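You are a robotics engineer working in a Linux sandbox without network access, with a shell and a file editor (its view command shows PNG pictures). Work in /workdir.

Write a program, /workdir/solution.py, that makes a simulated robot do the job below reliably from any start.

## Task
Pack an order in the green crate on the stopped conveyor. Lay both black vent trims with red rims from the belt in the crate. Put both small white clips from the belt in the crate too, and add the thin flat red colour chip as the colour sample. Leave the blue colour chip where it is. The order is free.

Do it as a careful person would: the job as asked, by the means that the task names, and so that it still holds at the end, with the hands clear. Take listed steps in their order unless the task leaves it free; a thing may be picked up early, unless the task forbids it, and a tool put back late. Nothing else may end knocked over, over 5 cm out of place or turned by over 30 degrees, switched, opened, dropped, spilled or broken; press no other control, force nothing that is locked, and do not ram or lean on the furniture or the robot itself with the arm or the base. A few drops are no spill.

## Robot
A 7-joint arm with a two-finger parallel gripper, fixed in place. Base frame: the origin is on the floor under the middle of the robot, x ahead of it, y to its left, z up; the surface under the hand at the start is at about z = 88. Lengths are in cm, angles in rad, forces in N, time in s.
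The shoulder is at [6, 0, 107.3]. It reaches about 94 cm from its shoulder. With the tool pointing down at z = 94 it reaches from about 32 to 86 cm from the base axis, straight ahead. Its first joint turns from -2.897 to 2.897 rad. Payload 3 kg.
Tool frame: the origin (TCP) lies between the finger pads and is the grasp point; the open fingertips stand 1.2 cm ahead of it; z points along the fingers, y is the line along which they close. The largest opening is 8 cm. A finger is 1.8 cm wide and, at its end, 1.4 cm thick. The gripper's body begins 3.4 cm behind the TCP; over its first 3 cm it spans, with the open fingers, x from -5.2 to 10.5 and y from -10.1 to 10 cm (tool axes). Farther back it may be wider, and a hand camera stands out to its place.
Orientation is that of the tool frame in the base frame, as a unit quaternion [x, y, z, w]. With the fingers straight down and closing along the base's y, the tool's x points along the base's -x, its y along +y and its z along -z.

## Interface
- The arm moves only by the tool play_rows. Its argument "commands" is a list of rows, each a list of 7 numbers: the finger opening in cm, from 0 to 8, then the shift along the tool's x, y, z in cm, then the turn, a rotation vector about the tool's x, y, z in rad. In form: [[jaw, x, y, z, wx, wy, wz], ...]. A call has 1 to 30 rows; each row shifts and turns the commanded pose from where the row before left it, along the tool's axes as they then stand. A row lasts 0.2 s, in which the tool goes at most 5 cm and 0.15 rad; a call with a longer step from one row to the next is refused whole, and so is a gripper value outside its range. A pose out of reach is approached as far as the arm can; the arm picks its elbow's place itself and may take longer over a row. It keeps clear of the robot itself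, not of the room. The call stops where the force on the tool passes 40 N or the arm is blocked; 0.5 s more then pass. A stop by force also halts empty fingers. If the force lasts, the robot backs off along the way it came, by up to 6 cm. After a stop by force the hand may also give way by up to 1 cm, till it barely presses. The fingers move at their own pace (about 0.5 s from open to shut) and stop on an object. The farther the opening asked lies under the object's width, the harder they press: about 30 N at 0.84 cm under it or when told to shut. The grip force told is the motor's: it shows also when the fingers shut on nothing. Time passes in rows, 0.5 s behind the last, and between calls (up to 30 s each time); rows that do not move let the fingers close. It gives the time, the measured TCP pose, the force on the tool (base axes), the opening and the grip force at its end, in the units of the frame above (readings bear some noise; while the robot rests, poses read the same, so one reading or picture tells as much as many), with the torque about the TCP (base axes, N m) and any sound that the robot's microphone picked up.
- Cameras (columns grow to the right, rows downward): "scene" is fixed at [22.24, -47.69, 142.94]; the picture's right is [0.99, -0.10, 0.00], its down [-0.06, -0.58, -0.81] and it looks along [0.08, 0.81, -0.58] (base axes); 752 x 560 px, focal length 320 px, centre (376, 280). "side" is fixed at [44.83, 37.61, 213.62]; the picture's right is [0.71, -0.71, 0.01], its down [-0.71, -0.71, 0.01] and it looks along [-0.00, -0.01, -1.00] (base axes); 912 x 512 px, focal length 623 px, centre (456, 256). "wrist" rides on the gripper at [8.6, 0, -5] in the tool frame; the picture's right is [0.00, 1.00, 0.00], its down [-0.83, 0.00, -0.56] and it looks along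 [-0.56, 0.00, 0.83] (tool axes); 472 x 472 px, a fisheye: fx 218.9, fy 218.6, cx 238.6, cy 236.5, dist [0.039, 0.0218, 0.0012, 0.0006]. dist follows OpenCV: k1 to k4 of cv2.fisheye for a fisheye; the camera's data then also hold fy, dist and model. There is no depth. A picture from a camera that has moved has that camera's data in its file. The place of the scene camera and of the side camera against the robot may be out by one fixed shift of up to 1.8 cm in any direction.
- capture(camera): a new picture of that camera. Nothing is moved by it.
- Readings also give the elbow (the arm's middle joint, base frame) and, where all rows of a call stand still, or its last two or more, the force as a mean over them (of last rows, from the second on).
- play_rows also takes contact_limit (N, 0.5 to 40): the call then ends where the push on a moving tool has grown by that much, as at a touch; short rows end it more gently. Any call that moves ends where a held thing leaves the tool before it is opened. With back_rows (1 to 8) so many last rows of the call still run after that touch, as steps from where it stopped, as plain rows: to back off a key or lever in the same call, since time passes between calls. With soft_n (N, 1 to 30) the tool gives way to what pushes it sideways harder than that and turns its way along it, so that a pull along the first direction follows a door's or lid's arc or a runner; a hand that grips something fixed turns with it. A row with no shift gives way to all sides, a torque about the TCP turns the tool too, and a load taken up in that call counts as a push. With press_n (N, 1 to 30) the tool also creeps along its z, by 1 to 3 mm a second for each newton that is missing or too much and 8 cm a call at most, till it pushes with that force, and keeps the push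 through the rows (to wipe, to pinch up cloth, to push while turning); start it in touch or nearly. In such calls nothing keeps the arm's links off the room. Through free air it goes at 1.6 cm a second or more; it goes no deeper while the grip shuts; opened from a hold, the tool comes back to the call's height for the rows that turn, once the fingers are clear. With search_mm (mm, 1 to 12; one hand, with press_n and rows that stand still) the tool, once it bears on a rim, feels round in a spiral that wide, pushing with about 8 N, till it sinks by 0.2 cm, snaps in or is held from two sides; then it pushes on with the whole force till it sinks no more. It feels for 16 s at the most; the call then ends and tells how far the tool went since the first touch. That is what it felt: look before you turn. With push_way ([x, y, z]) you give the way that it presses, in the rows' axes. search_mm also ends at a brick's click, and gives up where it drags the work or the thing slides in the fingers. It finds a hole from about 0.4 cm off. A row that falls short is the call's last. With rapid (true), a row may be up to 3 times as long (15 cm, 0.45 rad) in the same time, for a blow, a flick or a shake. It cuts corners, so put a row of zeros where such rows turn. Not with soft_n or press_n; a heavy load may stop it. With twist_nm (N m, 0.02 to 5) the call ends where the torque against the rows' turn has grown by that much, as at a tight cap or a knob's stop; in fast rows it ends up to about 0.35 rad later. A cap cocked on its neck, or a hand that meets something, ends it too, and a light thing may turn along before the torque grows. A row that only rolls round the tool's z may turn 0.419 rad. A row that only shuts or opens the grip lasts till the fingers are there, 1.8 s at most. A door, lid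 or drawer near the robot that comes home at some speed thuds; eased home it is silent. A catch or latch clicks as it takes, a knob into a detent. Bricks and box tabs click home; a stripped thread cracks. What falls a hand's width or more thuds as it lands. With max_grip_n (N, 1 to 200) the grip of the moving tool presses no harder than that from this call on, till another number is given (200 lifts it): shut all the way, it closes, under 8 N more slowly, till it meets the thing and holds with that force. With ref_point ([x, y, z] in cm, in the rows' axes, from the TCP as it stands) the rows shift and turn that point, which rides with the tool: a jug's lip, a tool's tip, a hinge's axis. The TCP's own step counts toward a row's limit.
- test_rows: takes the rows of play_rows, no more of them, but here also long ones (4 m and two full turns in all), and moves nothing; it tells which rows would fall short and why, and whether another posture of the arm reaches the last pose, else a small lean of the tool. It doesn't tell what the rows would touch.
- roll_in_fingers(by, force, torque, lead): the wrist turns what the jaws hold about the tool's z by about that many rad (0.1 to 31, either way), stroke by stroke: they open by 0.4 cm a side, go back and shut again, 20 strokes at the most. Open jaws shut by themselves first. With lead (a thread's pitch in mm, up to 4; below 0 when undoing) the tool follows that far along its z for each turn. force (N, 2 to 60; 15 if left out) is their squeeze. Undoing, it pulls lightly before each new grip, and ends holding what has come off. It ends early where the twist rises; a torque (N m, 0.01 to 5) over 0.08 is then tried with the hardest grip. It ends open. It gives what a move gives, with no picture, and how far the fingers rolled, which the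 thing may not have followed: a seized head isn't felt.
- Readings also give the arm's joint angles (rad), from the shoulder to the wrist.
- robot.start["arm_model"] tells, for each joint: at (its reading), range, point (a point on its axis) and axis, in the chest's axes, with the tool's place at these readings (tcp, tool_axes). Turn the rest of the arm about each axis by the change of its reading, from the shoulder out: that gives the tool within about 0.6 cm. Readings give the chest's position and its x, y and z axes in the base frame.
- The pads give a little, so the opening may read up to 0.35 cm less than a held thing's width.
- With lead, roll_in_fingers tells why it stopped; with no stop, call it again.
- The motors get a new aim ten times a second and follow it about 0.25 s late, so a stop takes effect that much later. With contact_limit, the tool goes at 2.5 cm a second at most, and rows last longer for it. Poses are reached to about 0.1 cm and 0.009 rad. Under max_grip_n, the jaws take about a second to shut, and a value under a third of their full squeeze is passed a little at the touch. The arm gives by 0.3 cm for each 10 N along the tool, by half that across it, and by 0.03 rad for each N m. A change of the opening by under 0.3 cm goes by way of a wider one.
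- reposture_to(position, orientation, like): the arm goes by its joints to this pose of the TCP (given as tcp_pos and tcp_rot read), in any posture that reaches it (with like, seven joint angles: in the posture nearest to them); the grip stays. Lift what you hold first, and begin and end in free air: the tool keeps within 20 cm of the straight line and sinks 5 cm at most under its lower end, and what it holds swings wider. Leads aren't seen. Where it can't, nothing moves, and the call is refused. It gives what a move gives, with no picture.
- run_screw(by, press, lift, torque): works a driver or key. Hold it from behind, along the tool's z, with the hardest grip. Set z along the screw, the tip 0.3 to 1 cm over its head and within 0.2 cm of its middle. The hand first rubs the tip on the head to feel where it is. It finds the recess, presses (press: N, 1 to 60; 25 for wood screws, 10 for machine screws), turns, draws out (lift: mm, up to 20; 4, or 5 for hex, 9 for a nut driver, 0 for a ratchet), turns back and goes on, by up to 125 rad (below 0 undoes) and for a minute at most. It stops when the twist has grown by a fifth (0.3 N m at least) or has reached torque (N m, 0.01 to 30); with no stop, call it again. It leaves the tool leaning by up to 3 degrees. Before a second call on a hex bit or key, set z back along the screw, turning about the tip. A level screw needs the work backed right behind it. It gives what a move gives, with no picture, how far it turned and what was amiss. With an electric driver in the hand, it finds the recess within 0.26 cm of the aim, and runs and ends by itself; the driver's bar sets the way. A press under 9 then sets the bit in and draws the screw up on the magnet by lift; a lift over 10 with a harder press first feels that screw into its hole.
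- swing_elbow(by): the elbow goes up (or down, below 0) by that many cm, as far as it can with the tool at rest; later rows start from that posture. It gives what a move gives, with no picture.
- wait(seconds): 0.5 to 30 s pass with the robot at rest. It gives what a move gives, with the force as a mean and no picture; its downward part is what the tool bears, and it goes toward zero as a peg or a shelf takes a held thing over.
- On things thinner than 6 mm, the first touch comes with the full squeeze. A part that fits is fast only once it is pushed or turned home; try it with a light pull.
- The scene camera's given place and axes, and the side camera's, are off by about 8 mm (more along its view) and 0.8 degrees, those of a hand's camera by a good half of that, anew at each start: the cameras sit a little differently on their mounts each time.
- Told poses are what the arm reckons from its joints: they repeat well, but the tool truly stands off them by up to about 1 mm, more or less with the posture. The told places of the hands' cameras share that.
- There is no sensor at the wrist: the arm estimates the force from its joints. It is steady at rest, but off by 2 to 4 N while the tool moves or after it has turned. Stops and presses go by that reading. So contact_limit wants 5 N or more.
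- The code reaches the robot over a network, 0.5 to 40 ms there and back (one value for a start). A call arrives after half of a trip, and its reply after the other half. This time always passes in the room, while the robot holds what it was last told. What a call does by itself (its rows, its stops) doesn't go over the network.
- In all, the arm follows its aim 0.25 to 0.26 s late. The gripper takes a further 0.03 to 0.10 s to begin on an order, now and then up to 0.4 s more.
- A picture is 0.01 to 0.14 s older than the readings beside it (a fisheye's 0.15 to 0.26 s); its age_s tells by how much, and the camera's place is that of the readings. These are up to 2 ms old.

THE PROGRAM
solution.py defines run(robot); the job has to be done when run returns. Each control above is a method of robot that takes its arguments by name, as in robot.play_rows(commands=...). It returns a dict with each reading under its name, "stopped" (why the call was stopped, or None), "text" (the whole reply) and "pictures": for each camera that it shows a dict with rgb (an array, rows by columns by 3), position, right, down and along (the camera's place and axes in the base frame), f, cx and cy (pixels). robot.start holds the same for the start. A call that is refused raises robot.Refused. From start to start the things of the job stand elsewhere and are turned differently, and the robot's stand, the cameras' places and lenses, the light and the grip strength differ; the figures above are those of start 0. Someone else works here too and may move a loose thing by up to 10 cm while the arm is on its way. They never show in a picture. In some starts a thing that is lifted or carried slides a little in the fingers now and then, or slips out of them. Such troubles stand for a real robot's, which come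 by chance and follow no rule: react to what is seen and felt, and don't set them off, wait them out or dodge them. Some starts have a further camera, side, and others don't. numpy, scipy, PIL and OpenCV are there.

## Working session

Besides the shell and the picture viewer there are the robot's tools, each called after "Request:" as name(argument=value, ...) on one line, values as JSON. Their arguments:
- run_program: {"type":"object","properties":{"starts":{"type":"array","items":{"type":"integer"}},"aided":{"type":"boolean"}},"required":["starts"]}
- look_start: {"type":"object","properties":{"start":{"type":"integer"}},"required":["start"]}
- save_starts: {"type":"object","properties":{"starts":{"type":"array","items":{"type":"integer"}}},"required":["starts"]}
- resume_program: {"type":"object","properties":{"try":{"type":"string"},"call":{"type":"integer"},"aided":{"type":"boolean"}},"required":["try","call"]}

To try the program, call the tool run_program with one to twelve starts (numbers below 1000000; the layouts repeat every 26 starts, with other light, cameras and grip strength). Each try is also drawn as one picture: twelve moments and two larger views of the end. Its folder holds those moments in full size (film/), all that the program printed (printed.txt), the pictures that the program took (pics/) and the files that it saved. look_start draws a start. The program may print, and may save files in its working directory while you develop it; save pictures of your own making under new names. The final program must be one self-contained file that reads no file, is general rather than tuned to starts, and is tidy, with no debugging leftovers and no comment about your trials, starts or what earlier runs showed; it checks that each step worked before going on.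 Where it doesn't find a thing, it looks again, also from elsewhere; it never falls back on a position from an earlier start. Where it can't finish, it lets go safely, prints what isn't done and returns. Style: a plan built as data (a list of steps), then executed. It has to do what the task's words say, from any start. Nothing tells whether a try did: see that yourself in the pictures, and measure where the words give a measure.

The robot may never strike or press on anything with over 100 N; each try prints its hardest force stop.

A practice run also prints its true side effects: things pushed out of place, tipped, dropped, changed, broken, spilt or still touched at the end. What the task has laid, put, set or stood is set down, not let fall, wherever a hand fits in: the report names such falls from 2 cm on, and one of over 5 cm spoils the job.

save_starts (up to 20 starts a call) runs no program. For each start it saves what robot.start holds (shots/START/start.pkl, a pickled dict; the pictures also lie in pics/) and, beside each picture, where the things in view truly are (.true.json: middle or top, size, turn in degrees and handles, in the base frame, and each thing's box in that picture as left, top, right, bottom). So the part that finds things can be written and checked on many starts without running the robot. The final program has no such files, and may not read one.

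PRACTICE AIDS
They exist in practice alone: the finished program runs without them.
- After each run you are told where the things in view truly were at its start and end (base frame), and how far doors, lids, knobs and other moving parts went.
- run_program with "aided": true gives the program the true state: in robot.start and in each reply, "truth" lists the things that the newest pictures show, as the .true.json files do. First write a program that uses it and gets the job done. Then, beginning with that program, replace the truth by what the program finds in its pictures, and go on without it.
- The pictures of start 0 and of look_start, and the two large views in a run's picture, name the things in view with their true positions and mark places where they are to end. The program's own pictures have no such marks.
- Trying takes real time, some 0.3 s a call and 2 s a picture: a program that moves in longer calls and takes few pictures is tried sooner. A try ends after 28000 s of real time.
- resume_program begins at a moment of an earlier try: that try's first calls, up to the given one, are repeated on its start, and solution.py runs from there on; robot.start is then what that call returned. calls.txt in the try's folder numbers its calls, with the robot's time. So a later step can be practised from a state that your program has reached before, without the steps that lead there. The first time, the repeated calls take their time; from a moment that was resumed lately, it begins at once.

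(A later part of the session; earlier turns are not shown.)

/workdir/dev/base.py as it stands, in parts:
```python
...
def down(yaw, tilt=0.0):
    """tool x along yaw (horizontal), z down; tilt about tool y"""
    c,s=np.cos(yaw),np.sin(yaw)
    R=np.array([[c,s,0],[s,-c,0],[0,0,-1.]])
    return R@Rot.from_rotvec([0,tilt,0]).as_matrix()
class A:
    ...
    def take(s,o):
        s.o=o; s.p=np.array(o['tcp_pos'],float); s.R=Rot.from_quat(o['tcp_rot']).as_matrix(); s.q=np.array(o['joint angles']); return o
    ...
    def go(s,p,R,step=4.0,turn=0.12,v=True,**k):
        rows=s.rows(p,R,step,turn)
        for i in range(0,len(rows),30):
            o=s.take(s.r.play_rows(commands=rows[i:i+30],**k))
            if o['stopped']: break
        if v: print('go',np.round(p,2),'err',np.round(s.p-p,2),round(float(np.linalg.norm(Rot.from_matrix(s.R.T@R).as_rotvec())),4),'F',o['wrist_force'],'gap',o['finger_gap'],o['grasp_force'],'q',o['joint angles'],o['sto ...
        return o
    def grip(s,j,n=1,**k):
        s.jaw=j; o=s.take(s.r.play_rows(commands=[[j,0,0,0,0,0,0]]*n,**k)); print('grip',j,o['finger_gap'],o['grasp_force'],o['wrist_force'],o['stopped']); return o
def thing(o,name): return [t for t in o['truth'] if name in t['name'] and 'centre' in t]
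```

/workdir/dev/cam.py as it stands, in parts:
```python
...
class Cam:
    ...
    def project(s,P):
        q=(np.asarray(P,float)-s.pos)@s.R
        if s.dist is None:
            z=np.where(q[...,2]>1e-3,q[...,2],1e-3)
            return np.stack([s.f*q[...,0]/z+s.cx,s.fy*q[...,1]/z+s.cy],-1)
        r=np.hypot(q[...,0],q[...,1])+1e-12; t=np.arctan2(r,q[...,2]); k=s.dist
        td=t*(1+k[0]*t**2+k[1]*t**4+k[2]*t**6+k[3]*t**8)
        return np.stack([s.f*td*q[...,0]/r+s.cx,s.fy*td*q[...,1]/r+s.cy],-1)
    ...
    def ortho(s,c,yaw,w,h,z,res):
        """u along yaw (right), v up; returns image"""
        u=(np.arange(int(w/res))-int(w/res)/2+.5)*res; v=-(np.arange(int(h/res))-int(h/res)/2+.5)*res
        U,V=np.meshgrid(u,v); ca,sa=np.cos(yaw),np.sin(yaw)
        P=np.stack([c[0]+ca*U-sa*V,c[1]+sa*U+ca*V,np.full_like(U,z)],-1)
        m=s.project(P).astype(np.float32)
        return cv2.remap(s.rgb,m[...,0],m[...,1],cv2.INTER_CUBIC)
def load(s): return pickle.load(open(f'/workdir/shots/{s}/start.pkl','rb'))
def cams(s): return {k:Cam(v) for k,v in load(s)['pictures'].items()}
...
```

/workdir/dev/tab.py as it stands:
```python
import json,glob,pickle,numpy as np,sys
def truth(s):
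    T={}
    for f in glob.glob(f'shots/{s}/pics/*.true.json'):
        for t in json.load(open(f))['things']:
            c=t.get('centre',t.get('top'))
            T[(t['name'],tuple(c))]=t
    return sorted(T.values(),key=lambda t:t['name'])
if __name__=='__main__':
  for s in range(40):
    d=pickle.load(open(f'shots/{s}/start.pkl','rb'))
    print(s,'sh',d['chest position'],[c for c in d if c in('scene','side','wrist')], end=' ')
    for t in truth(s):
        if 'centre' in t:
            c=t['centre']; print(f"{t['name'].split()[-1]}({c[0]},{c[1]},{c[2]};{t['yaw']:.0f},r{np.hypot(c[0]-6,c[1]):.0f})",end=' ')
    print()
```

```bash
cd /workdir; cat $(ls -d runs/*/ | tail -1)printed.txt | cut -c1-220
```

```text
go [ 59.   10.5 105. ] err [ 0.   -0.01 -0.04] 0.0035 F [-0.9, -0.4, 0.0] gap 7.99 0.1 q [0.354, 0.0, -0.159, 2.128, 0.002, 1.014, 1.768] None t 3.5
grip 6.3 6.3 0.0 [-0.8, 0.2, -2.1] None
belt 13 0 z 90.83 xy 12.99 0.01 [1.2, 3.3, 0.1] stopped in row 9: the force on the tool changed by as much as was asked; the commanded pose now lies on the row's line, as far along as the tool got
time: 8.9
tcp_pos: [59.01, -2.49, 90.83]
tcp_rot: [0.705, 0.71, -0.002, -0.001]
wrist_force: [1.2, 3.3, 0.1]
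wrist_torque: [-0.34, 0.06, -0.01]
finger_gap: 6.3
grasp_force: 0.1
joint angles: [0.208, 0.201, -0.253, 2.281, 0.075, 0.672, 1.464]
elbow: [20.31, 0.9, 136.7]
joints allow a turn about the tool's z of: [0.698, -5.236]
chest position: [-0.01, 0.01, 107.31]
chest axes: [[1.0, 0.0, 0.0], [0.0, 1.0, 0.0], [0.0, 0.0, 1.0]]
stopped in row 9: the force on the tool changed by as much as was asked; the commanded pose now lies on the row's line, as far along as the tool got
 1 -2.0 z 90.78 xy 0.97 -1.96 [-0.2, -1.4, 1.6] stopped in row 10: the force on the tool changed by as much as was asked; the commanded pose now lies on the row's line, as far along as the tool got
 1 -1.75 z 90.82 xy 1.05 -1.68 [1.5, -1.0, 0.1] stopped in row 10: the force on the tool changed by as much as was asked; the commanded pose now lies on the row's line, as far along as the tool got
 1 -1.5 z 90.84 xy 1.04 -1.52 [0.5, -0.8, 0.4] stopped in row 10: the force on the tool changed by as much as was asked; the commanded pose now lies on the row's line, as far along as the tool got
 1 -1.25 z 90.85 xy 1.01 -1.22 [-0.5, 0.1, 2.2] stopped in row 9: the force on the tool changed by as much as was asked; the commanded pose now lies on the row's line, as far along as the tool got
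 1 -1.0 z 90.83 xy 0.95 -1.07 [-0.7, 1.1, 0.2] stopped in row 8: the force on the tool changed by as much as was asked; the commanded pose now lies on the row's line, as far along as the tool got
 1 -0.75 z 90.83 xy 1.06 -0.76 [-0.7, -0.3, 1.9] stopped in row 9: the force on the tool changed by as much as was asked; the commanded pose now lies on the row's line, as far along as the tool got
 1 -0.5 z 91.05 xy 1.06 -0.57 [-1.1, -0.8, 2.0] stopped in row 7: the force on the tool changed by as much as was asked; the commanded pose now lies on the row's line, as far along as the tool got
 1 -0.25 z 90.85 xy 0.90 -0.21 [0.1, -1.8, 0.0] stopped in row 10: the force on the tool changed by as much as was asked; the commanded pose now lies on the row's line, as far along as the tool got
 1 0.0 z 90.85 xy 1.06 -0.00 [-1.6, -0.8, 0.3] stopped in row 9: the force on the tool changed by as much as was asked; the commanded pose now lies on the row's line, as far along as the tool got
 1 0.25 z 90.29 xy 1.00 0.25 [0.9, 0.2, 0.2] stopped in row 15: the force on the tool changed by as much as was asked; the commanded pose now lies on the row's line, as far along as the tool got
 1 0.5 z 90.39 xy 1.01 0.51 [1.9, 2.2, 0.3] stopped in row 12: the force on the tool changed by as much as was asked; the commanded pose now lies on the row's line, as far along as the tool got
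 1 0.75 z 90.45 xy 0.98 0.75 [-0.9, 0.2, 1.5] stopped in row 13: the force on the tool changed by as much as was asked; the commanded pose now lies on the row's line, as far along as the tool got
 1 1.0 z 90.47 xy 1.07 1.02 [-0.9, 1.2, 0.6] stopped in row 13: the force on the tool changed by as much as was asked; the commanded pose now lies on the row's line, as far along as the tool got
 1 1.25 z 90.55 xy 1.00 1.25 [1.3, -0.6, 2.5] stopped in row 12: the force on the tool changed by as much as was asked; the commanded pose now lies on the row's line, as far along as the tool got
 1 1.5 z 90.60 xy 1.01 1.43 [-0.4, -0.6, 0.8] stopped in row 10: the force on the tool changed by as much as was asked; the commanded pose now lies on the row's line, as far along as the tool got
 1 1.75 z 90.69 xy 1.06 1.78 [0.8, -2.4, 0.7] stopped in row 10: the force on the tool changed by as much as was asked; the commanded pose now lies on the row's line, as far along as the tool got
 1 2.0 z 90.73 xy 1.00 1.99 [-0.7, 2.0, 0.4] stopped in row 11: the force on the tool changed by as much as was asked; the commanded pose now lies on the row's line, as far along as the tool got
{'name': 'red-rimmed vent trim', 'centre': [59.0, 10.5, 89.0], 'size': [16.6, 26.0, 2.0], 'yaw': -90.0, 'tilt': 0, 'foot_top_z': [88.0, 90.0]}
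grip 0 0.0 25.8 [0.6, 1.7, -0.4] None
 -9.5 1.9 z 89.22 xy -9.45 1.98 [-2.3, 1.8, 0.6] stopped in row 22: the force on the tool changed by as much as was asked; the commanded pose now lies on the row's line, as far along as the tool got
 -8 1.9 z 89.23 xy -7.99 2.01 [0.9, 1.5, -1.4] stopped in row 23: the force on the tool changed by as much as was asked; the commanded pose now lies on the row's line, as far along as the tool got
 -7 1.9 z 89.80 xy -7.00 1.89 [-0.7, -2.4, 0.7] stopped in row 18: the force on the tool changed by as much as was asked; the commanded pose now lies on the row's line, as far along as the tool got
 -5.6 1.9 z 91.19 xy -5.56 1.94 [1.9, 0.2, 2.9] stopped in row 5: the force on the tool changed by as much as was asked; the commanded pose now lies on the row's line, as far along as the tool got
 -4 1.9 z 91.19 xy -4.01 1.93 [0.2, -1.3, 0.8] stopped in row 7: the force on the tool changed by as much as was asked; the commanded pose now lies on the row's line, as far along as the tool got
 -2 1.9 z 90.82 xy -2.02 1.91 [-1.6, 1.8, 1.3] stopped in row 8: the force on the tool changed by as much as was asked; the commanded pose now lies on the row's line, as far along as the tool got
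 4 1.9 z 90.85 xy 4.01 1.94 [0.2, -1.6, -0.5] stopped in row 10: the force on the tool changed by as much as was asked; the commanded pose now lies on the row's line, as far along as the tool got
 6 1.9 z 90.83 xy 6.01 1.94 [0.0, 0.5, 1.2] stopped in row 11: the force on the tool changed by as much as was asked; the commanded pose now lies on the row's line, as far along as the tool got
 7 1.9 z 90.84 xy 7.03 1.91 [-0.7, 1.3, 2.9] stopped in row 9: the force on the tool changed by as much as was asked; the commanded pose now lies on the row's line, as far along as the tool got
 8 1.9 z 89.81 xy 8.00 1.91 [0.0, -1.3, 0.5] stopped in row 18: the force on the tool changed by as much as was asked; the commanded pose now lies on the row's line, as far along as the tool got
{'name': 'red-rimmed vent trim', 'centre': [59.0, 10.5, 89.0], 'size': [16.6, 26.0, 2.0], 'yaw': -90.0, 'tilt': 0, 'foot_top_z': [88.0, 90.0]}
 1 13 z 89.23 xy 0.98 12.97 [-1.7, 0.1, -0.9] stopped in row 24: the force on the tool changed by as much as was asked; the commanded pose now lies on the row's line, as far along as the tool got
 1 12 z 89.78 xy 0.98 12.00 [-3.4, -1.2, -2.6] stopped in row 18: the force on the tool changed by as much as was asked; the commanded pose now lies on the row's line, as far along as the tool got
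 1 11 z 91.20 xy 0.91 11.04 [-0.4, 0.4, 1.6] stopped in row 7: the force on the tool changed by as much as was asked; the commanded pose now lies on the row's line, as far along as the tool got
 1 10 z 91.19 xy 0.95 10.05 [1.4, -3.1, -0.7] stopped in row 7: the force on the tool changed by as much as was asked; the commanded pose now lies on the row's line, as far along as the tool got
 1 9 z 91.19 xy 0.97 9.01 [0.0, 0.3, 2.0] stopped in row 8: the force on the tool changed by as much as was asked; the commanded pose now lies on the row's line, as far along as the tool got
 1 8.2 z 90.37 xy 1.01 8.25 [1.0, -0.2, 3.5] stopped in row 13: the force on the tool changed by as much as was asked; the commanded pose now lies on the row's line, as far along as the tool got
 1 -8.2 z 89.80 xy 1.01 -8.16 [-0.8, -1.4, 1.4] stopped in row 18: the force on the tool changed by as much as was asked; the commanded pose now lies on the row's line, as far along as the tool got
 1 -9 z 91.19 xy 1.03 -8.93 [-1.0, -0.7, 0.6] stopped in row 6: the force on the tool changed by as much as was asked; the commanded pose now lies on the row's line, as far along as the tool got
 1 -10 z 91.19 xy 0.93 -10.02 [0.2, -3.4, 1.0] stopped in row 5: the force on the tool changed by as much as was asked; the commanded pose now lies on the row's line, as far along as the tool got
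 1 -11 z 91.18 xy 1.02 -10.99 [-0.3, -1.2, 2.5] stopped in row 6: the force on the tool changed by as much as was asked; the commanded pose now lies on the row's line, as far along as the tool got
 1 -12 z 91.21 xy 1.01 -12.05 [-1.1, 1.8, 0.5] stopped in row 6: the force on the tool changed by as much as was asked; the commanded pose now lies on the row's line, as far along as the tool got
{'name': 'red-rimmed vent trim', 'centre': [59.0, 10.5, 89.0], 'size': [16.6, 26.0, 2.0], 'yaw': -90.0, 'tilt': 0, 'foot_top_z': [88.0, 90.0]}
```

```bash
cd /workdir; cat dev/base.py > solution.py; cat >> solution.py <<'E'
def run(robot):
    a=A(robot)
    def touch(label,p0,p1,R,step=0.15):
        a.go(p0,R,v=False); a.go(np.array(p0)+0.2*(np.array(p1)-p0)/np.linalg.norm(np.array(p1)-p0),R,v=False)
        o=a.go(p1,R,step=step,v=False,contact_limit=6); print(label,np.round(a.p,2),o['wrist_force'],(o['stopped'] or '')[:30]); a.go(p0,R,v=False)
    a.go([55,10,124],down(np.pi)); a.grip(0)
    for p in ((67,0.7),(78,12)):
        a.go([*p,122],down(np.pi),v=False)
        touch('rod',[*p,114],[*p,110],down(np.pi))
        a.go([*p,122],down(np.pi),v=False)
    a.go([55,25,122],down(np.pi),v=False)
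    def trim():
        o=robot.capture(camera='side')
        return min(thing(o,'vent'),key=lambda t:t['centre'][1])
    def frame():
        tr=trim(); c=np.array(tr['centre']); yaw=np.radians(tr['yaw'])
        return c,yaw,np.array([np.cos(yaw),np.sin(yaw),0]),np.array([-np.sin(yaw),np.cos(yaw),0])
    c,yaw,ex,ey=frame(); R=down(yaw+np.pi)
    a.grip(8); a.go([c[0],c[1],110],R)
    for y in (-3.0,-3.2,-3.4,-3.5,-3.6,-3.7,-3.8,-3.9,-4.0):
        p=c+1*ex+(y-4.7)*ey
        touch('finger at %.2f'%y,[p[0],p[1],91.6],[p[0],p[1],89.3],R,0.12)
    for name,x,y,jaw,z in (('rim-louvre',1.2,-8.0,7.4,90.35),('rim',1.5,-10,2.6,89.9),('louvre4',1,-6.0,3.4,90.3),('louvre43',0.5,-4.1,7.2,90.3)):
        a.go([a.p[0],a.p[1],100],R,v=False); a.go([50,25,122],R,v=False)
        c,yaw,ex,ey=frame(); R=down(yaw+np.pi); p=c+x*ex+y*ey; print('==',name,c,np.degrees(yaw))
        a.grip(jaw); a.go([p[0],p[1],100],R,v=False); a.go([p[0],p[1],92],R,v=False); a.go([p[0],p[1],91.7],R,v=False)
        o=a.go([p[0],p[1],z],R,step=0.12,contact_limit=5); z=a.p[2]
        a.grip(0,3); f0=robot.wait(seconds=1)
        a.go([p[0],p[1],z+3],R,step=0.5); a.go([p[0],p[1],z+8],R,step=2)
        f=robot.wait(seconds=2); print(f['wrist_force'],f['wrist_torque'],f['finger_gap'])
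        o=robot.capture(camera='wrist'); print([(t['centre'],t['yaw'],t['tilt'],t['foot_top_z']) for t in thing(o,'vent')]); robot.capture(camera='scene')
        a.go([p[0]-10,p[1]+10,z+12],R,step=4.9); a.go([p[0],p[1],z+8],R,step=4.9)
        o=robot.capture(camera='wrist'); print([(t['centre'],t['yaw'],t['tilt'],t['foot_top_z']) for t in thing(o,'vent')])
        a.go([p[0],p[1],z+0.1],R,step=0.5); a.grip(jaw,2)
        a.go([p[0],p[1],z+8],R,step=2);f=robot.wait(seconds=2); print('empty',f['wrist_force'],f['wrist_torque'])
E
```

```text
(no output)
```

Request:
run_program(starts=[12], aided=true)

```text
start 12: the program ran to its end; ended at 204 s after 142 calls; force stops 0; side effects: none; picture: runs/005_start12/film.png
truly, at the start (base frame, cm): white trim clip middle [34.2, 49.0, 89.1], turned 144.0 degrees; green crate middle [76.6, 6.7, 94.0], turned 131.0 degrees; white trim clip middle [-0.2, 75.6, 89.1], turned -72.0 degrees; red colour chip middle [41.5, 61.2, 88.1], turned 91.0 degrees; red-rimmed vent trim middle [21.6, 64.4, 89.0], turned -48.0 degrees; good crate top [76.6, 6.7, 88.4], turned 131.0 degrees; red-rimmed vent trim middle [42.1, 41.4, 89.0], turned -45.0 degrees
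truly, at the end (base frame, cm): white trim clip middle [34.2, 49.0, 89.1], turned 144.0 degrees; green crate middle [76.6, 6.7, 94.0], turned 131.0 degrees; white trim clip middle [-0.2, 75.6, 89.1], turned -72.0 degrees; red colour chip middle [41.5, 61.2, 88.1], turned 91.0 degrees; red-rimmed vent trim middle [21.6, 64.4, 89.0], turned -48.0 degrees; good crate top [76.6, 6.7, 88.4], turned 131.0 degrees; red-rimmed vent trim middle [42.3, 40.5, 89.0], turned -50.0 degrees
truly, parts that move: conveyor speed dial turns from 0 (shut) to 270 (open) degrees: 135 at the start, 135 to 135 on the way, 135 at the end; conveyor ramp dial turns from 0 (shut) to 270 (open) degrees: 100 at the start, 100 to 100 on the way, 100 at the end
5, -1.8] gap 0.0 34.6 q [0.379, -0.063, 0.454, 2.379, 0.045, 0.827, 1.672] None t 159.8
[1.2, 2.6, -1.7] [-0.17, -0.01, -0.07] 0.0
[([21.6, 64.4, 89.0], -48.0, 0, [88.0, 90.0]), ([42.1, 40.2, 89.0], -50.0, 0, [88.0, 90.0])]
go [ 28.75  46.18 102.33] err [-0.12  0.03 -0.05] 0.0057 F [0.9, 1.4, -1.5] gap 0.0 33.9 q [0.504, -0.049, 0.607, 2.248, 0.03, 0.939, 1.967] None t 163.5
go [38.75 36.18 98.33] err [ 0.1   0.01 -0.05] 0.008 F [-0.2, 1.1, -1.7] gap 0.0 33.8 q [0.377, -0.063, 0.454, 2.384, 0.049, 0.812, 1.667] None t 164.8
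[([21.6, 64.4, 89.0], -48.0, 0, [88.0, 90.0]), ([42.1, 40.2, 89.0], -50.0, 0, [88.0, 90.0])]
go [38.75 36.18 90.43] err [ 0.03 -0.01  0.43] 0.0033 F [-0.1, -0.1, 9.3] gap 0.0 34.0 q [0.382, 0.098, 0.449, 2.435, -0.077, 0.616, 1.761] None t 168.5
grip 3.4 3.4 0.1 [1.0, 0.3, -0.4] None
go [38.75 36.18 98.33] err [-0.02 -0.03 -0.4 ] 0.008 F [0.4, 3.3, -1.4] gap 3.4 0.0 q [0.379, -0.058, 0.456, 2.386, 0.03, 0.812, 1.684] None t 171.4
empty [0.3, 2.8, -1.1] [-0.29, 0.06, -0.18]
== louvre43 [42.4 40.5 89. ] -50.0
grip 7.2 7.2 0.0 [-0.4, 1.7, -1.2] None
go [39.58 37.48 90.3 ] err [0.03 0.04 0.07] 0.006 F [0.0, -1.0, -0.1] gap 7.2 0.1 q [0.38, 0.152, 0.452, 2.384, -0.108, 0.621, 1.785] None t 183.8
grip 0 0.0 32.0 [-2.4, -1.3, 8.5] None
go [39.58 37.48 93.37] err [-0.   -0.08 -0.48] 0.0041 F [-1.0, 0.3, -1.9] gap 0.0 32.1 q [0.375, 0.091, 0.461, 2.379, -0.063, 0.681, 1.756] None t 188.5
go [39.58 37.48 98.37] err [-0.   -0.04  0.01] 0.0041 F [-0.1, 0.0, -1.7] gap 0.0 32.1 q [0.372, -0.023, 0.466, 2.337, 0.016, 0.82, 1.702] None t 189.7
[-0.1, 0.1, -1.2] [0.06, 0.05, 0.22] 0.0
[([21.6, 64.4, 89.0], -48.0, 0, [88.0, 90.0]), ([42.2, 40.4, 89.0], -50.0, 0, [88.0, 90.0])]
go [ 29.58  47.48 102.37] err [ 0.04  0.04 -0.01] 0.0064 F [-0.4, -1.6, -2.4] gap 0.0 31.2 q [0.506, 0.007, 0.604, 2.189, -0.007, 0.953, 1.99] None t 193.6
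go [39.58 37.48 98.37] err [-0.01  0.07 -0.09] 0.0106 F [-0.2, -0.3, -1.5] gap 0.0 32.3 q [0.374, -0.019, 0.464, 2.335, 0.026, 0.819, 1.689] None t 194.7
[([21.6, 64.4, 89.0], -48.0, 0, [88.0, 90.0]), ([42.2, 40.4, 89.0], -50.0, 0, [88.0, 90.0])]
go [39.58 37.48 90.47] err [ 0.07 -0.1   0.4 ] 0.0017 F [-3.5, -3.5, 9.2] gap 0.0 32.3 q [0.384, 0.14, 0.449, 2.381, -0.101, 0.637, 1.782] None t 198.4
grip 7.2 7.2 0.0 [-0.7, -1.3, -1.6] None
go [39.58 37.48 98.37] err [-0.04  0.07 -0.37] 0.0096 F [-0.9, -1.1, -3.3] gap 7.2 0.0 q [0.38, -0.012, 0.463, 2.337, -0.003, 0.815, 1.724] None t 201.7
empty [-1.2, -1.0, -2.9] [0.18, 0.0, 0.14]
```

```bash
cd /workdir; cat $(ls -d runs/*/ | tail -1)printed.txt | sed 's/ q \[[^]]*\]//' | cut -c1-170
```

```text
go [ 55  10 124] err [-0.01  0.05 -0.01] 0.002 F [-0.4, -0.3, 0.5] gap 8.0 0.1 None t 1.0
grip 0 0.0 33.6 [0.6, 0.3, 0.7] None
rod [ 67.     0.75 111.26] [-0.7, -0.5, 1.1] stopped in row 20: the force o
rod [ 78.02  12.03 111.51] [1.0, 0.6, 0.6] stopped in row 20: the force o
grip 8 8.0 0.2 [0.3, 0.5, -2.2] None
go [ 42.1  41.4 110. ] err [-0.09  0.1   0.12] 0.0054 F [2.0, -1.4, -0.8] gap 8.0 0.1 None t 29.2
finger at -3.00 [37.34 35.31 90.52] [-1.4, -0.2, 1.7] stopped in row 10: the force o
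finger at -3.20 [37.21 35.13 90.43] [-0.4, -0.8, 1.0] stopped in row 11: the force o
finger at -3.40 [37.01 34.92 90.36] [-0.5, -0.5, 0.9] stopped in row 11: the force o
finger at -3.50 [37.05 34.91 90.35] [-2.6, -0.6, 1.7] stopped in row 12: the force o
finger at -3.60 [37.01 34.8  90.28] [-0.9, -0.8, -0.1] stopped in row 14: the force o
finger at -3.70 [36.83 34.77 90.32] [-0.8, -0.5, 1.0] stopped in row 11: the force o
finger at -3.80 [36.78 34.7  89.86] [-2.0, -0.1, 0.4] stopped in row 16: the force o
finger at -3.90 [36.75 34.61 89.88] [1.3, -0.5, 2.1] stopped in row 15: the force o
finger at -4.00 [36.7  34.59 89.84] [-0.1, -2.0, -0.5] stopped in row 17: the force o
== rim-louvre [41.9 41.2 89. ] -45.0
grip 7.4 7.39 0.0 [1.3, -0.2, -1.9] None
go [37.09 34.69 90.35] err [ 0.04 -0.01 -0.01] 0.0014 F [-1.4, -0.3, -0.2] gap 7.39 0.1 None t 88.5
grip 0 6.47 44.4 [-3.5, -1.3, 4.0] None
go [37.09 34.69 93.34] err [-0.06 -0.06 -0.03] 0.0054 F [0.1, 1.5, -3.7] gap 6.4 40.9 None t 93.1
go [37.09 34.69 98.34] err [-0.03  0.08  0.08] 0.0095 F [-0.8, -0.3, -5.5] gap 6.4 40.8 None t 94.2
[-0.8, -0.1, -5.1] [-0.07, 0.14, -0.06] 6.4
[([21.6, 64.4, 89.0], -48.0, 0, [88.0, 90.0]), ([41.8, 41.1, 96.6], -45.0, 3, [95.0, 98.2])]
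go [ 27.09  44.69 102.34] err [ 0.16 -0.01 -0.14] 0.0021 F [-2.2, -0.3, -2.3] gap 6.4 40.4 None t 98.7
go [37.09 34.69 98.34] err [-0.17  0.07  0.06] 0.0067 F [-1.0, -1.5, -4.5] gap 6.38 40.4 None t 100.5
[([21.6, 64.4, 89.0], -48.0, 0, [88.0, 90.0]), ([41.7, 41.1, 96.6], -46.0, 2, [95.0, 98.2])]
go [37.09 34.69 90.44] err [ 0.04 -0.    0.22] 0.0337 F [-1.2, 0.9, 4.6] gap 6.38 40.4 None t 104.3
grip 7.4 7.39 0.0 [-0.4, 2.5, 1.2] None
go [37.09 34.69 98.34] err [-0.08 -0.   -0.35] 0.008 F [-0.9, 1.2, -0.7] gap 7.39 0.1 None t 107.9
empty [-1.0, 1.8, -0.6] [-0.09, -0.1, 0.02]
== rim [41.9 41.1 89. ] -46.0
grip 2.6 2.6 0.0 [-1.7, 0.5, -1.7] None
go [35.75 33.07 89.9 ] err [0.02 0.11 0.01] 0.0057 F [-1.5, -2.3, 1.2] gap 2.6 0.1 None t 121.7
grip 0 1.28 44.0 [-1.8, -2.2, 0.3] None
go [35.75 33.07 92.91] err [ 0.04 -0.08  0.04] 0.0052 F [-2.1, -2.1, -4.3] gap 1.28 44.2 None t 126.4
go [35.75 33.07 97.91] err [-0.03  0.03 -0.08] 0.0034 F [-1.8, -2.3, -5.0] gap 1.28 44.0 None t 127.5
[-1.8, -2.5, -4.7] [0.04, 0.13, 0.11] 1.28
[([21.6, 64.4, 89.0], -48.0, 0, [88.0, 90.0]), ([42.8, 40.8, 96.9], -50.0, 0, [95.9, 98.0])]
go [ 25.75  43.07 101.91] err [ 0.05 -0.06  0.04] 0.0046 F [-1.5, -1.6, -1.1] gap 1.28 44.0 None t 132.0
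go [35.75 33.07 97.91] err [-0.08  0.13 -0.01] 0.0057 F [-1.1, -2.4, -5.0] gap 1.28 44.1 None t 133.9
[([21.6, 64.4, 89.0], -48.0, 0, [88.0, 90.0]), ([42.7, 41.0, 96.9], -50.0, 0, [95.8, 98.0])]
go [35.75 33.07 90.01] err [0.03 0.01 0.35] 0.0142 F [-2.9, -3.7, 4.4] gap 1.28 44.0 None t 137.6
grip 2.6 2.56 0.1 [-1.8, -1.8, 0.7] None
go [35.75 33.07 97.91] err [-0.05  0.04 -0.21] 0.0048 F [0.2, -1.7, -2.2] gap 2.56 0.0 None t 141.3
empty [0.1, -1.4, -1.6] [0.09, 0.07, 0.09]
== louvre4 [42.7 40.8 89. ] -50.0
grip 3.4 3.36 0.1 [-1.5, -2.7, 0.7] None
go [38.75 36.18 90.3 ] err [-0.06  0.02  0.03] 0.0061 F [1.6, 0.3, -0.4] gap 3.36 0.1 None t 154.3
grip 0 0.0 34.4 [6.0, 5.2, 8.0] None
go [38.75 36.18 93.33] err [-0.2  -0.24 -0.63] 0.0061 F [1.3, 1.0, -1.9] gap 0.0 33.9 None t 158.6
go [38.75 36.18 98.33] err [0.01 0.02 0.03] 0.009 F [1.0, 2.5, -1.8] gap 0.0 34.6 None t 159.8
[1.2, 2.6, -1.7] [-0.17, -0.01, -0.07] 0.0
[([21.6, 64.4, 89.0], -48.0, 0, [88.0, 90.0]), ([42.1, 40.2, 89.0], -50.0, 0, [88.0, 90.0])]
go [ 28.75  46.18 102.33] err [-0.12  0.03 -0.05] 0.0057 F [0.9, 1.4, -1.5] gap 0.0 33.9 None t 163.5
go [38.75 36.18 98.33] err [ 0.1   0.01 -0.05] 0.008 F [-0.2, 1.1, -1.7] gap 0.0 33.8 None t 164.8
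[([21.6, 64.4, 89.0], -48.0, 0, [88.0, 90.0]), ([42.1, 40.2, 89.0], -50.0, 0, [88.0, 90.0])]
go [38.75 36.18 90.43] err [ 0.03 -0.01  0.43] 0.0033 F [-0.1, -0.1, 9.3] gap 0.0 34.0 None t 168.5
grip 3.4 3.4 0.1 [1.0, 0.3, -0.4] None
go [38.75 36.18 98.33] err [-0.02 -0.03 -0.4 ] 0.008 F [0.4, 3.3, -1.4] gap 3.4 0.0 None t 171.4
empty [0.3, 2.8, -1.1] [-0.29, 0.06, -0.18]
== louvre43 [42.4 40.5 89. ] -50.0
grip 7.2 7.2 0.0 [-0.4, 1.7, -1.2] None
go [39.58 37.48 90.3 ] err [0.03 0.04 0.07] 0.006 F [0.0, -1.0, -0.1] gap 7.2 0.1 None t 183.8
grip 0 0.0 32.0 [-2.4, -1.3, 8.5] None
go [39.58 37.48 93.37] err [-0.   -0.08 -0.48] 0.0041 F [-1.0, 0.3, -1.9] gap 0.0 32.1 None t 188.5
go [39.58 37.48 98.37] err [-0.   -0.04  0.01] 0.0041 F [-0.1, 0.0, -1.7] gap 0.0 32.1 None t 189.7
[-0.1, 0.1, -1.2] [0.06, 0.05, 0.22] 0.0
[([21.6, 64.4, 89.0], -48.0, 0, [88.0, 90.0]), ([42.2, 40.4, 89.0], -50.0, 0, [88.0, 90.0])]
go [ 29.58  47.48 102.37] err [ 0.04  0.04 -0.01] 0.0064 F [-0.4, -1.6, -2.4] gap 0.0 31.2 None t 193.6
go [39.58 37.48 98.37] err [-0.01  0.07 -0.09] 0.0106 F [-0.2, -0.3, -1.5] gap 0.0 32.3 None t 194.7
[([21.6, 64.4, 89.0], -48.0, 0, [88.0, 90.0]), ([42.2, 40.4, 89.0], -50.0, 0, [88.0, 90.0])]
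go [39.58 37.48 90.47] err [ 0.07 -0.1   0.4 ] 0.0017 F [-3.5, -3.5, 9.2] gap 0.0 32.3 None t 198.4
grip 7.2 7.2 0.0 [-0.7, -1.3, -1.6] None
go [39.58 37.48 98.37] err [-0.04  0.07 -0.37] 0.0096 F [-0.9, -1.1, -3.3] gap 7.2 0.0 None t 201.7
empty [-1.2, -1.0, -2.9] [0.18, 0.0, 0.14]
```

```bash
cd /workdir/dev; cat > t_belt.py <<'E'
from cam import *
from tab import *
import os, time
os.chdir('/workdir')
def valid(c,P):
    uv=c.project(P); h,w=c.rgb.shape[:2]
    ok=(uv[...,0]>1)&(uv[...,0]<w-2)&(uv[...,1]>1)&(uv[...,1]<h-2)&((P-c.pos)@c.R[:,2]>1)
    if c.dist is not None:
        ok&=(np.hypot(uv[...,0]-236,uv[...,1]-236)<255)&(uv[...,1]<335)
    return uv,ok
def belt(cs):
    best=[]
    along=np.arange(-70,71,2.)
    t=np.arange(10,115,0.5)
    imgs=[cv2.GaussianBlur(np.log(c.rgb.astype(np.float32).min(2)+12),(0,0),0.7) for c in cs]
    for ang in np.radians(np.arange(-100,100,1.)):
        n=np.array([np.cos(ang),np.sin(ang)]); d=np.array([-n[1],n[0]])
        P=np.concatenate([t[:,None,None]*n+along[None,:,None]*d,np.full((len(t),len(along),1),88.)],-1)
        tot=0
        for c,im in zip(cs,imgs):
            uv,ok=valid(c,P); uv=uv.astype(np.float32)
            v=cv2.remap(im,uv[...,0],uv[...,1],cv2.INTER_LINEAR)
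            e=np.zeros_like(v); e[2:-2]=np.clip(v[4:]-v[:-4],-.8,.8)*(ok[4:]&ok[:-4])
            e=e.mean(1)
            W=77
            tot=tot+np.maximum(-e[:-W],0)+np.maximum(e[W:],0)
        i=np.argmax(tot); best.append((tot[i],np.degrees(ang),t[i]+W/4))
    best.sort(reverse=True)
    return best[0],[b for b in best if abs(b[1]-best[0][1])>8][0][0]
if __name__=='__main__':
  for s in range(40):
    c=cams(s); t0=time.time()
    print(s,[ (np.round(b[0],2).tolist(),round(b[1],2)) for b in (belt(list(c.values())),belt([c['wrist'],c['scene']]),belt([c['wrist']]))],round(time.time()-t0,1))
E
python3 t_belt.py | sed 's/np.float32//g'
```

```text
0 [([2.3, 45.0, 66.25], (0.49)), ([1.11, 44.0, 68.25], (0.31)), ([0.93, 46.0, 65.75], (0.17))] 3.8
1 [([2.13, 0.0, 61.75], (0.46)), ([1.37, -1.0, 63.25], (0.32)), ([1.08, 0.0, 60.75], (0.21))] 3.6
2 [([2.91, 0.0, 56.25], (0.54)), ([1.83, 0.0, 56.25], (0.37)), ([1.19, 0.0, 56.25], (0.2))] 3.4
3 [([3.24, 0.0, 65.25], (0.43)), ([2.09, 0.0, 65.25], (0.34)), ([1.16, 0.0, 65.25], (0.22))] 3.5
4 [([3.74, -45.0, 66.25], (0.37)), ([2.36, -45.0, 66.25], (0.32)), ([1.2, -45.0, 65.75], (0.23))] 3.5
5 [([3.22, 0.0, 55.25], (0.58)), ([2.01, 0.0, 55.25], (0.37)), ([0.85, 0.0, 55.25], (0.3))] 3.3
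6 [([3.04, 1.0, 40.25], (0.5)), ([2.29, 0.0, 39.75], (0.48)), ([1.05, 0.0, 40.25], (0.28))] 3.5
7 [([1.79, 45.0, 60.75], (0.37)), ([1.03, 45.0, 62.75], (0.32)), ([0.75, 45.0, 60.25], (0.23))] 3.1
8 [([2.06, 45.0, 66.75], (0.43)), ([1.22, 43.0, 67.75], (0.3)), ([1.05, 45.0, 65.75], (0.18))] 3.4
9 [([2.04, 45.0, 56.25], (0.41)), ([0.85, 45.0, 55.25], (0.37)), ([0.79, 45.0, 55.75], (0.18))] 3.4
10 [([2.49, 45.0, 55.25], (0.75)), ([1.57, 45.0, 55.75], (0.52)), ([1.04, 44.0, 55.25], (0.2))] 3.7
11 [([3.05, 45.0, 65.25], (0.51)), ([1.94, 45.0, 65.25], (0.5)), ([1.04, 45.0, 65.25], (0.21))] 3.7
12 [([2.25, 45.0, 60.25], (0.38)), ([1.51, 44.0, 61.25], (0.33)), ([0.67, 45.0, 60.75], (0.16))] 3.7
13 [([2.54, 45.0, 61.25], (0.5)), ([1.81, 45.0, 60.25], (0.37)), ([0.73, 45.0, 60.25], (0.22))] 3.7
14 [([2.65, 45.0, 61.25], (0.53)), ([1.52, 45.0, 60.75], (0.38)), ([0.89, 45.0, 59.75], (0.19))] 3.5
15 [([2.99, -45.0, 59.75], (0.41)), ([1.81, -45.0, 59.75], (0.32)), ([0.95, -45.0, 60.75], (0.19))] 3.2
16 [([2.88, 0.0, 55.75], (0.5)), ([1.7, 0.0, 55.75], (0.32)), ([1.08, 0.0, 55.25], (0.2))] 3.4
17 [([1.92, 0.0, 61.75], (0.62)), ([1.31, -1.0, 59.75], (0.47)), ([0.68, 2.0, 59.75], (0.22))] 3.5
18 [([3.23, 45.0, 56.25], (0.42)), ([2.16, 45.0, 56.75], (0.31)), ([0.93, 44.0, 56.75], (0.18))] 3.2
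19 [([2.42, 45.0, 55.25], (0.46)), ([1.6, 45.0, 55.75], (0.38)), ([0.7, 45.0, 55.75], (0.25))] 2.9
20 [([3.57, 0.0, 56.25], (0.64)), ([2.39, -1.0, 56.25], (0.37)), ([1.12, 0.0, 56.25], (0.3))] 3.3
21 [([2.51, 45.0, 61.25], (0.51)), ([1.72, 45.0, 60.75], (0.39)), ([0.55, 45.0, 60.25], (0.24))] 3.5
22 [([3.07, 45.0, 66.25], (0.39)), ([1.86, 45.0, 66.25], (0.3)), ([0.72, 45.0, 65.75], (0.18))] 3.4
23 [([2.81, 45.0, 60.75], (0.43)), ([1.71, 45.0, 60.75], (0.31)), ([1.25, 46.0, 60.75], (0.26))] 3.4
24 [([3.58, 0.0, 59.75], (0.46)), ([2.29, 0.0, 59.75], (0.36)), ([1.06, 0.0, 60.25], (0.21))] 3.4
25 [([2.82, 0.0, 60.25], (0.61)), ([1.91, 1.0, 60.75], (0.35)), ([0.93, 0.0, 59.75], (0.24))] 3.5
26 [([2.0, 46.0, 66.25], (0.47)), ([0.93, 46.0, 67.25], (0.37)), ([0.65, 44.0, 64.25], (0.23))] 3.5
27 [([2.12, 0.0, 60.25], (0.64)), ([1.87, 0.0, 61.75], (0.55)), ([0.86, 0.0, 60.25], (0.26))] 3.2
28 [([3.04, 0.0, 56.25], (0.53)), ([1.99, 0.0, 56.25], (0.39)), ([1.22, -1.0, 55.75], (0.25))] 4.0
29 [([2.7, 0.0, 66.75], (0.37)), ([1.85, 1.0, 66.25], (0.3)), ([0.84, 1.0, 65.75], (0.22))] 3.3
30 [([2.68, -45.0, 66.75], (0.36)), ([1.73, -45.0, 66.75], (0.34)), ([1.15, -45.0, 65.25], (0.22))] 3.6
31 [([2.94, 0.0, 55.75], (0.48)), ([2.06, 0.0, 56.25], (0.38)), ([1.0, -1.0, 55.75], (0.28))] 3.6
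32 [([1.98, 0.0, 39.75], (0.45)), ([1.95, 0.0, 39.75], (0.34)), ([1.03, 0.0, 40.25], (0.26))] 3.6
33 [([2.53, 45.0, 61.25], (0.44)), ([1.2, 45.0, 61.25], (0.36)), ([0.5, 46.0, 59.75], (0.22))] 3.4
34 [([2.68, 45.0, 66.75], (0.54)), ([1.34, 45.0, 66.75], (0.32)), ([1.15, 45.0, 66.25], (0.2))] 3.4
35 [([1.73, 45.0, 56.25], (0.36)), ([1.2, 44.0, 59.25], (0.36)), ([1.1, 45.0, 55.25], (0.22))] 3.3
36 [([3.22, 45.0, 55.75], (0.5)), ([1.99, 45.0, 55.75], (0.34)), ([1.07, 45.0, 55.75], (0.22))] 3.8
37 [([1.96, 45.0, 65.75], (0.48)), ([1.04, 45.0, 68.25], (0.33)), ([0.87, 45.0, 65.75], (0.23))] 3.7
38 [([2.84, 45.0, 60.75], (0.5)), ([2.34, 46.0, 60.75], (0.31)), ([1.23, 45.0, 60.25], (0.24))] 3.3
39 [([3.04, 46.0, 60.25], (0.46)), ([1.95, 46.0, 60.25], (0.38)), ([0.92, 45.0, 59.75], (0.28))] 3.6
```

```bash
cd /workdir; cat dev/base.py > solution.py; python3 - <<'E' >> solution.py
import re
s=open('/workdir/dev/cam.py').read(); print(s[:s.index('def load')])
s=open('/workdir/dev/t_belt.py').read(); print(s[s.index('def valid'):s.index("if __name__")])
E
cat >> solution.py <<'E'
def run(robot):
    a=A(robot); data=[]
    def snap(tag):
        o=robot.capture(camera='wrist'); data.append(dict(tag=tag,pic=o['pictures']['wrist'],p=a.p,R=a.R,q=a.q,truth=o['truth']))
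    (sc,ang,dist),_=belt([Cam(p) for p in robot.start['pictures'].values()]); ang=np.radians(ang)
    a.go([a.p[0],a.p[1],129],a.R,v=False)
    def polar(az,r,z,rel):
        az0=np.arctan2(a.p[1],a.p[0]-6); r0=np.hypot(a.p[1],a.p[0]-6); z0=a.p[2]
        rel0=(np.arctan2(a.R[1,0],a.R[0,0])-az0-np.radians(45))%(2*np.pi)+np.radians(45)
        n=int(max(abs(az-az0),abs(rel-rel0))/0.5)+1
        for t in np.arange(1,n+1)/n:
            b=az0+t*(az-az0); rr=r0+t*(r-r0)
            a.go([6+rr*np.cos(b),rr*np.sin(b),z0+t*(z-z0)],down(b+rel0+t*(rel-rel0)),v=False)
        a.take(robot.play_rows(commands=[[a.jaw,0,0,0,0,0,0]]))
    for d in (-54,-30,0,28,52):
        d=np.radians(d); polar(ang+d,np.clip((dist-6)/np.cos(d)-8,38,64),129,np.pi); snap('survey')
    T=[t for d in data for t in d['truth'] if 'red colour' in t['name']][0]['centre']
    az=np.arctan2(T[1],T[0]-6); r=np.clip(np.hypot(T[1],T[0]-6),42,70)
    polar(az,r,120,np.pi)
    for rel,z in ((np.pi,110),(np.pi/2+.1,105),(np.pi,104),(1.5*np.pi,104),(1.9*np.pi,108)):
        polar(az,r,z,rel); snap('cal')
    pickle.dump(data,open('data.pkl','wb'))
E
```

```text
(no output)
```

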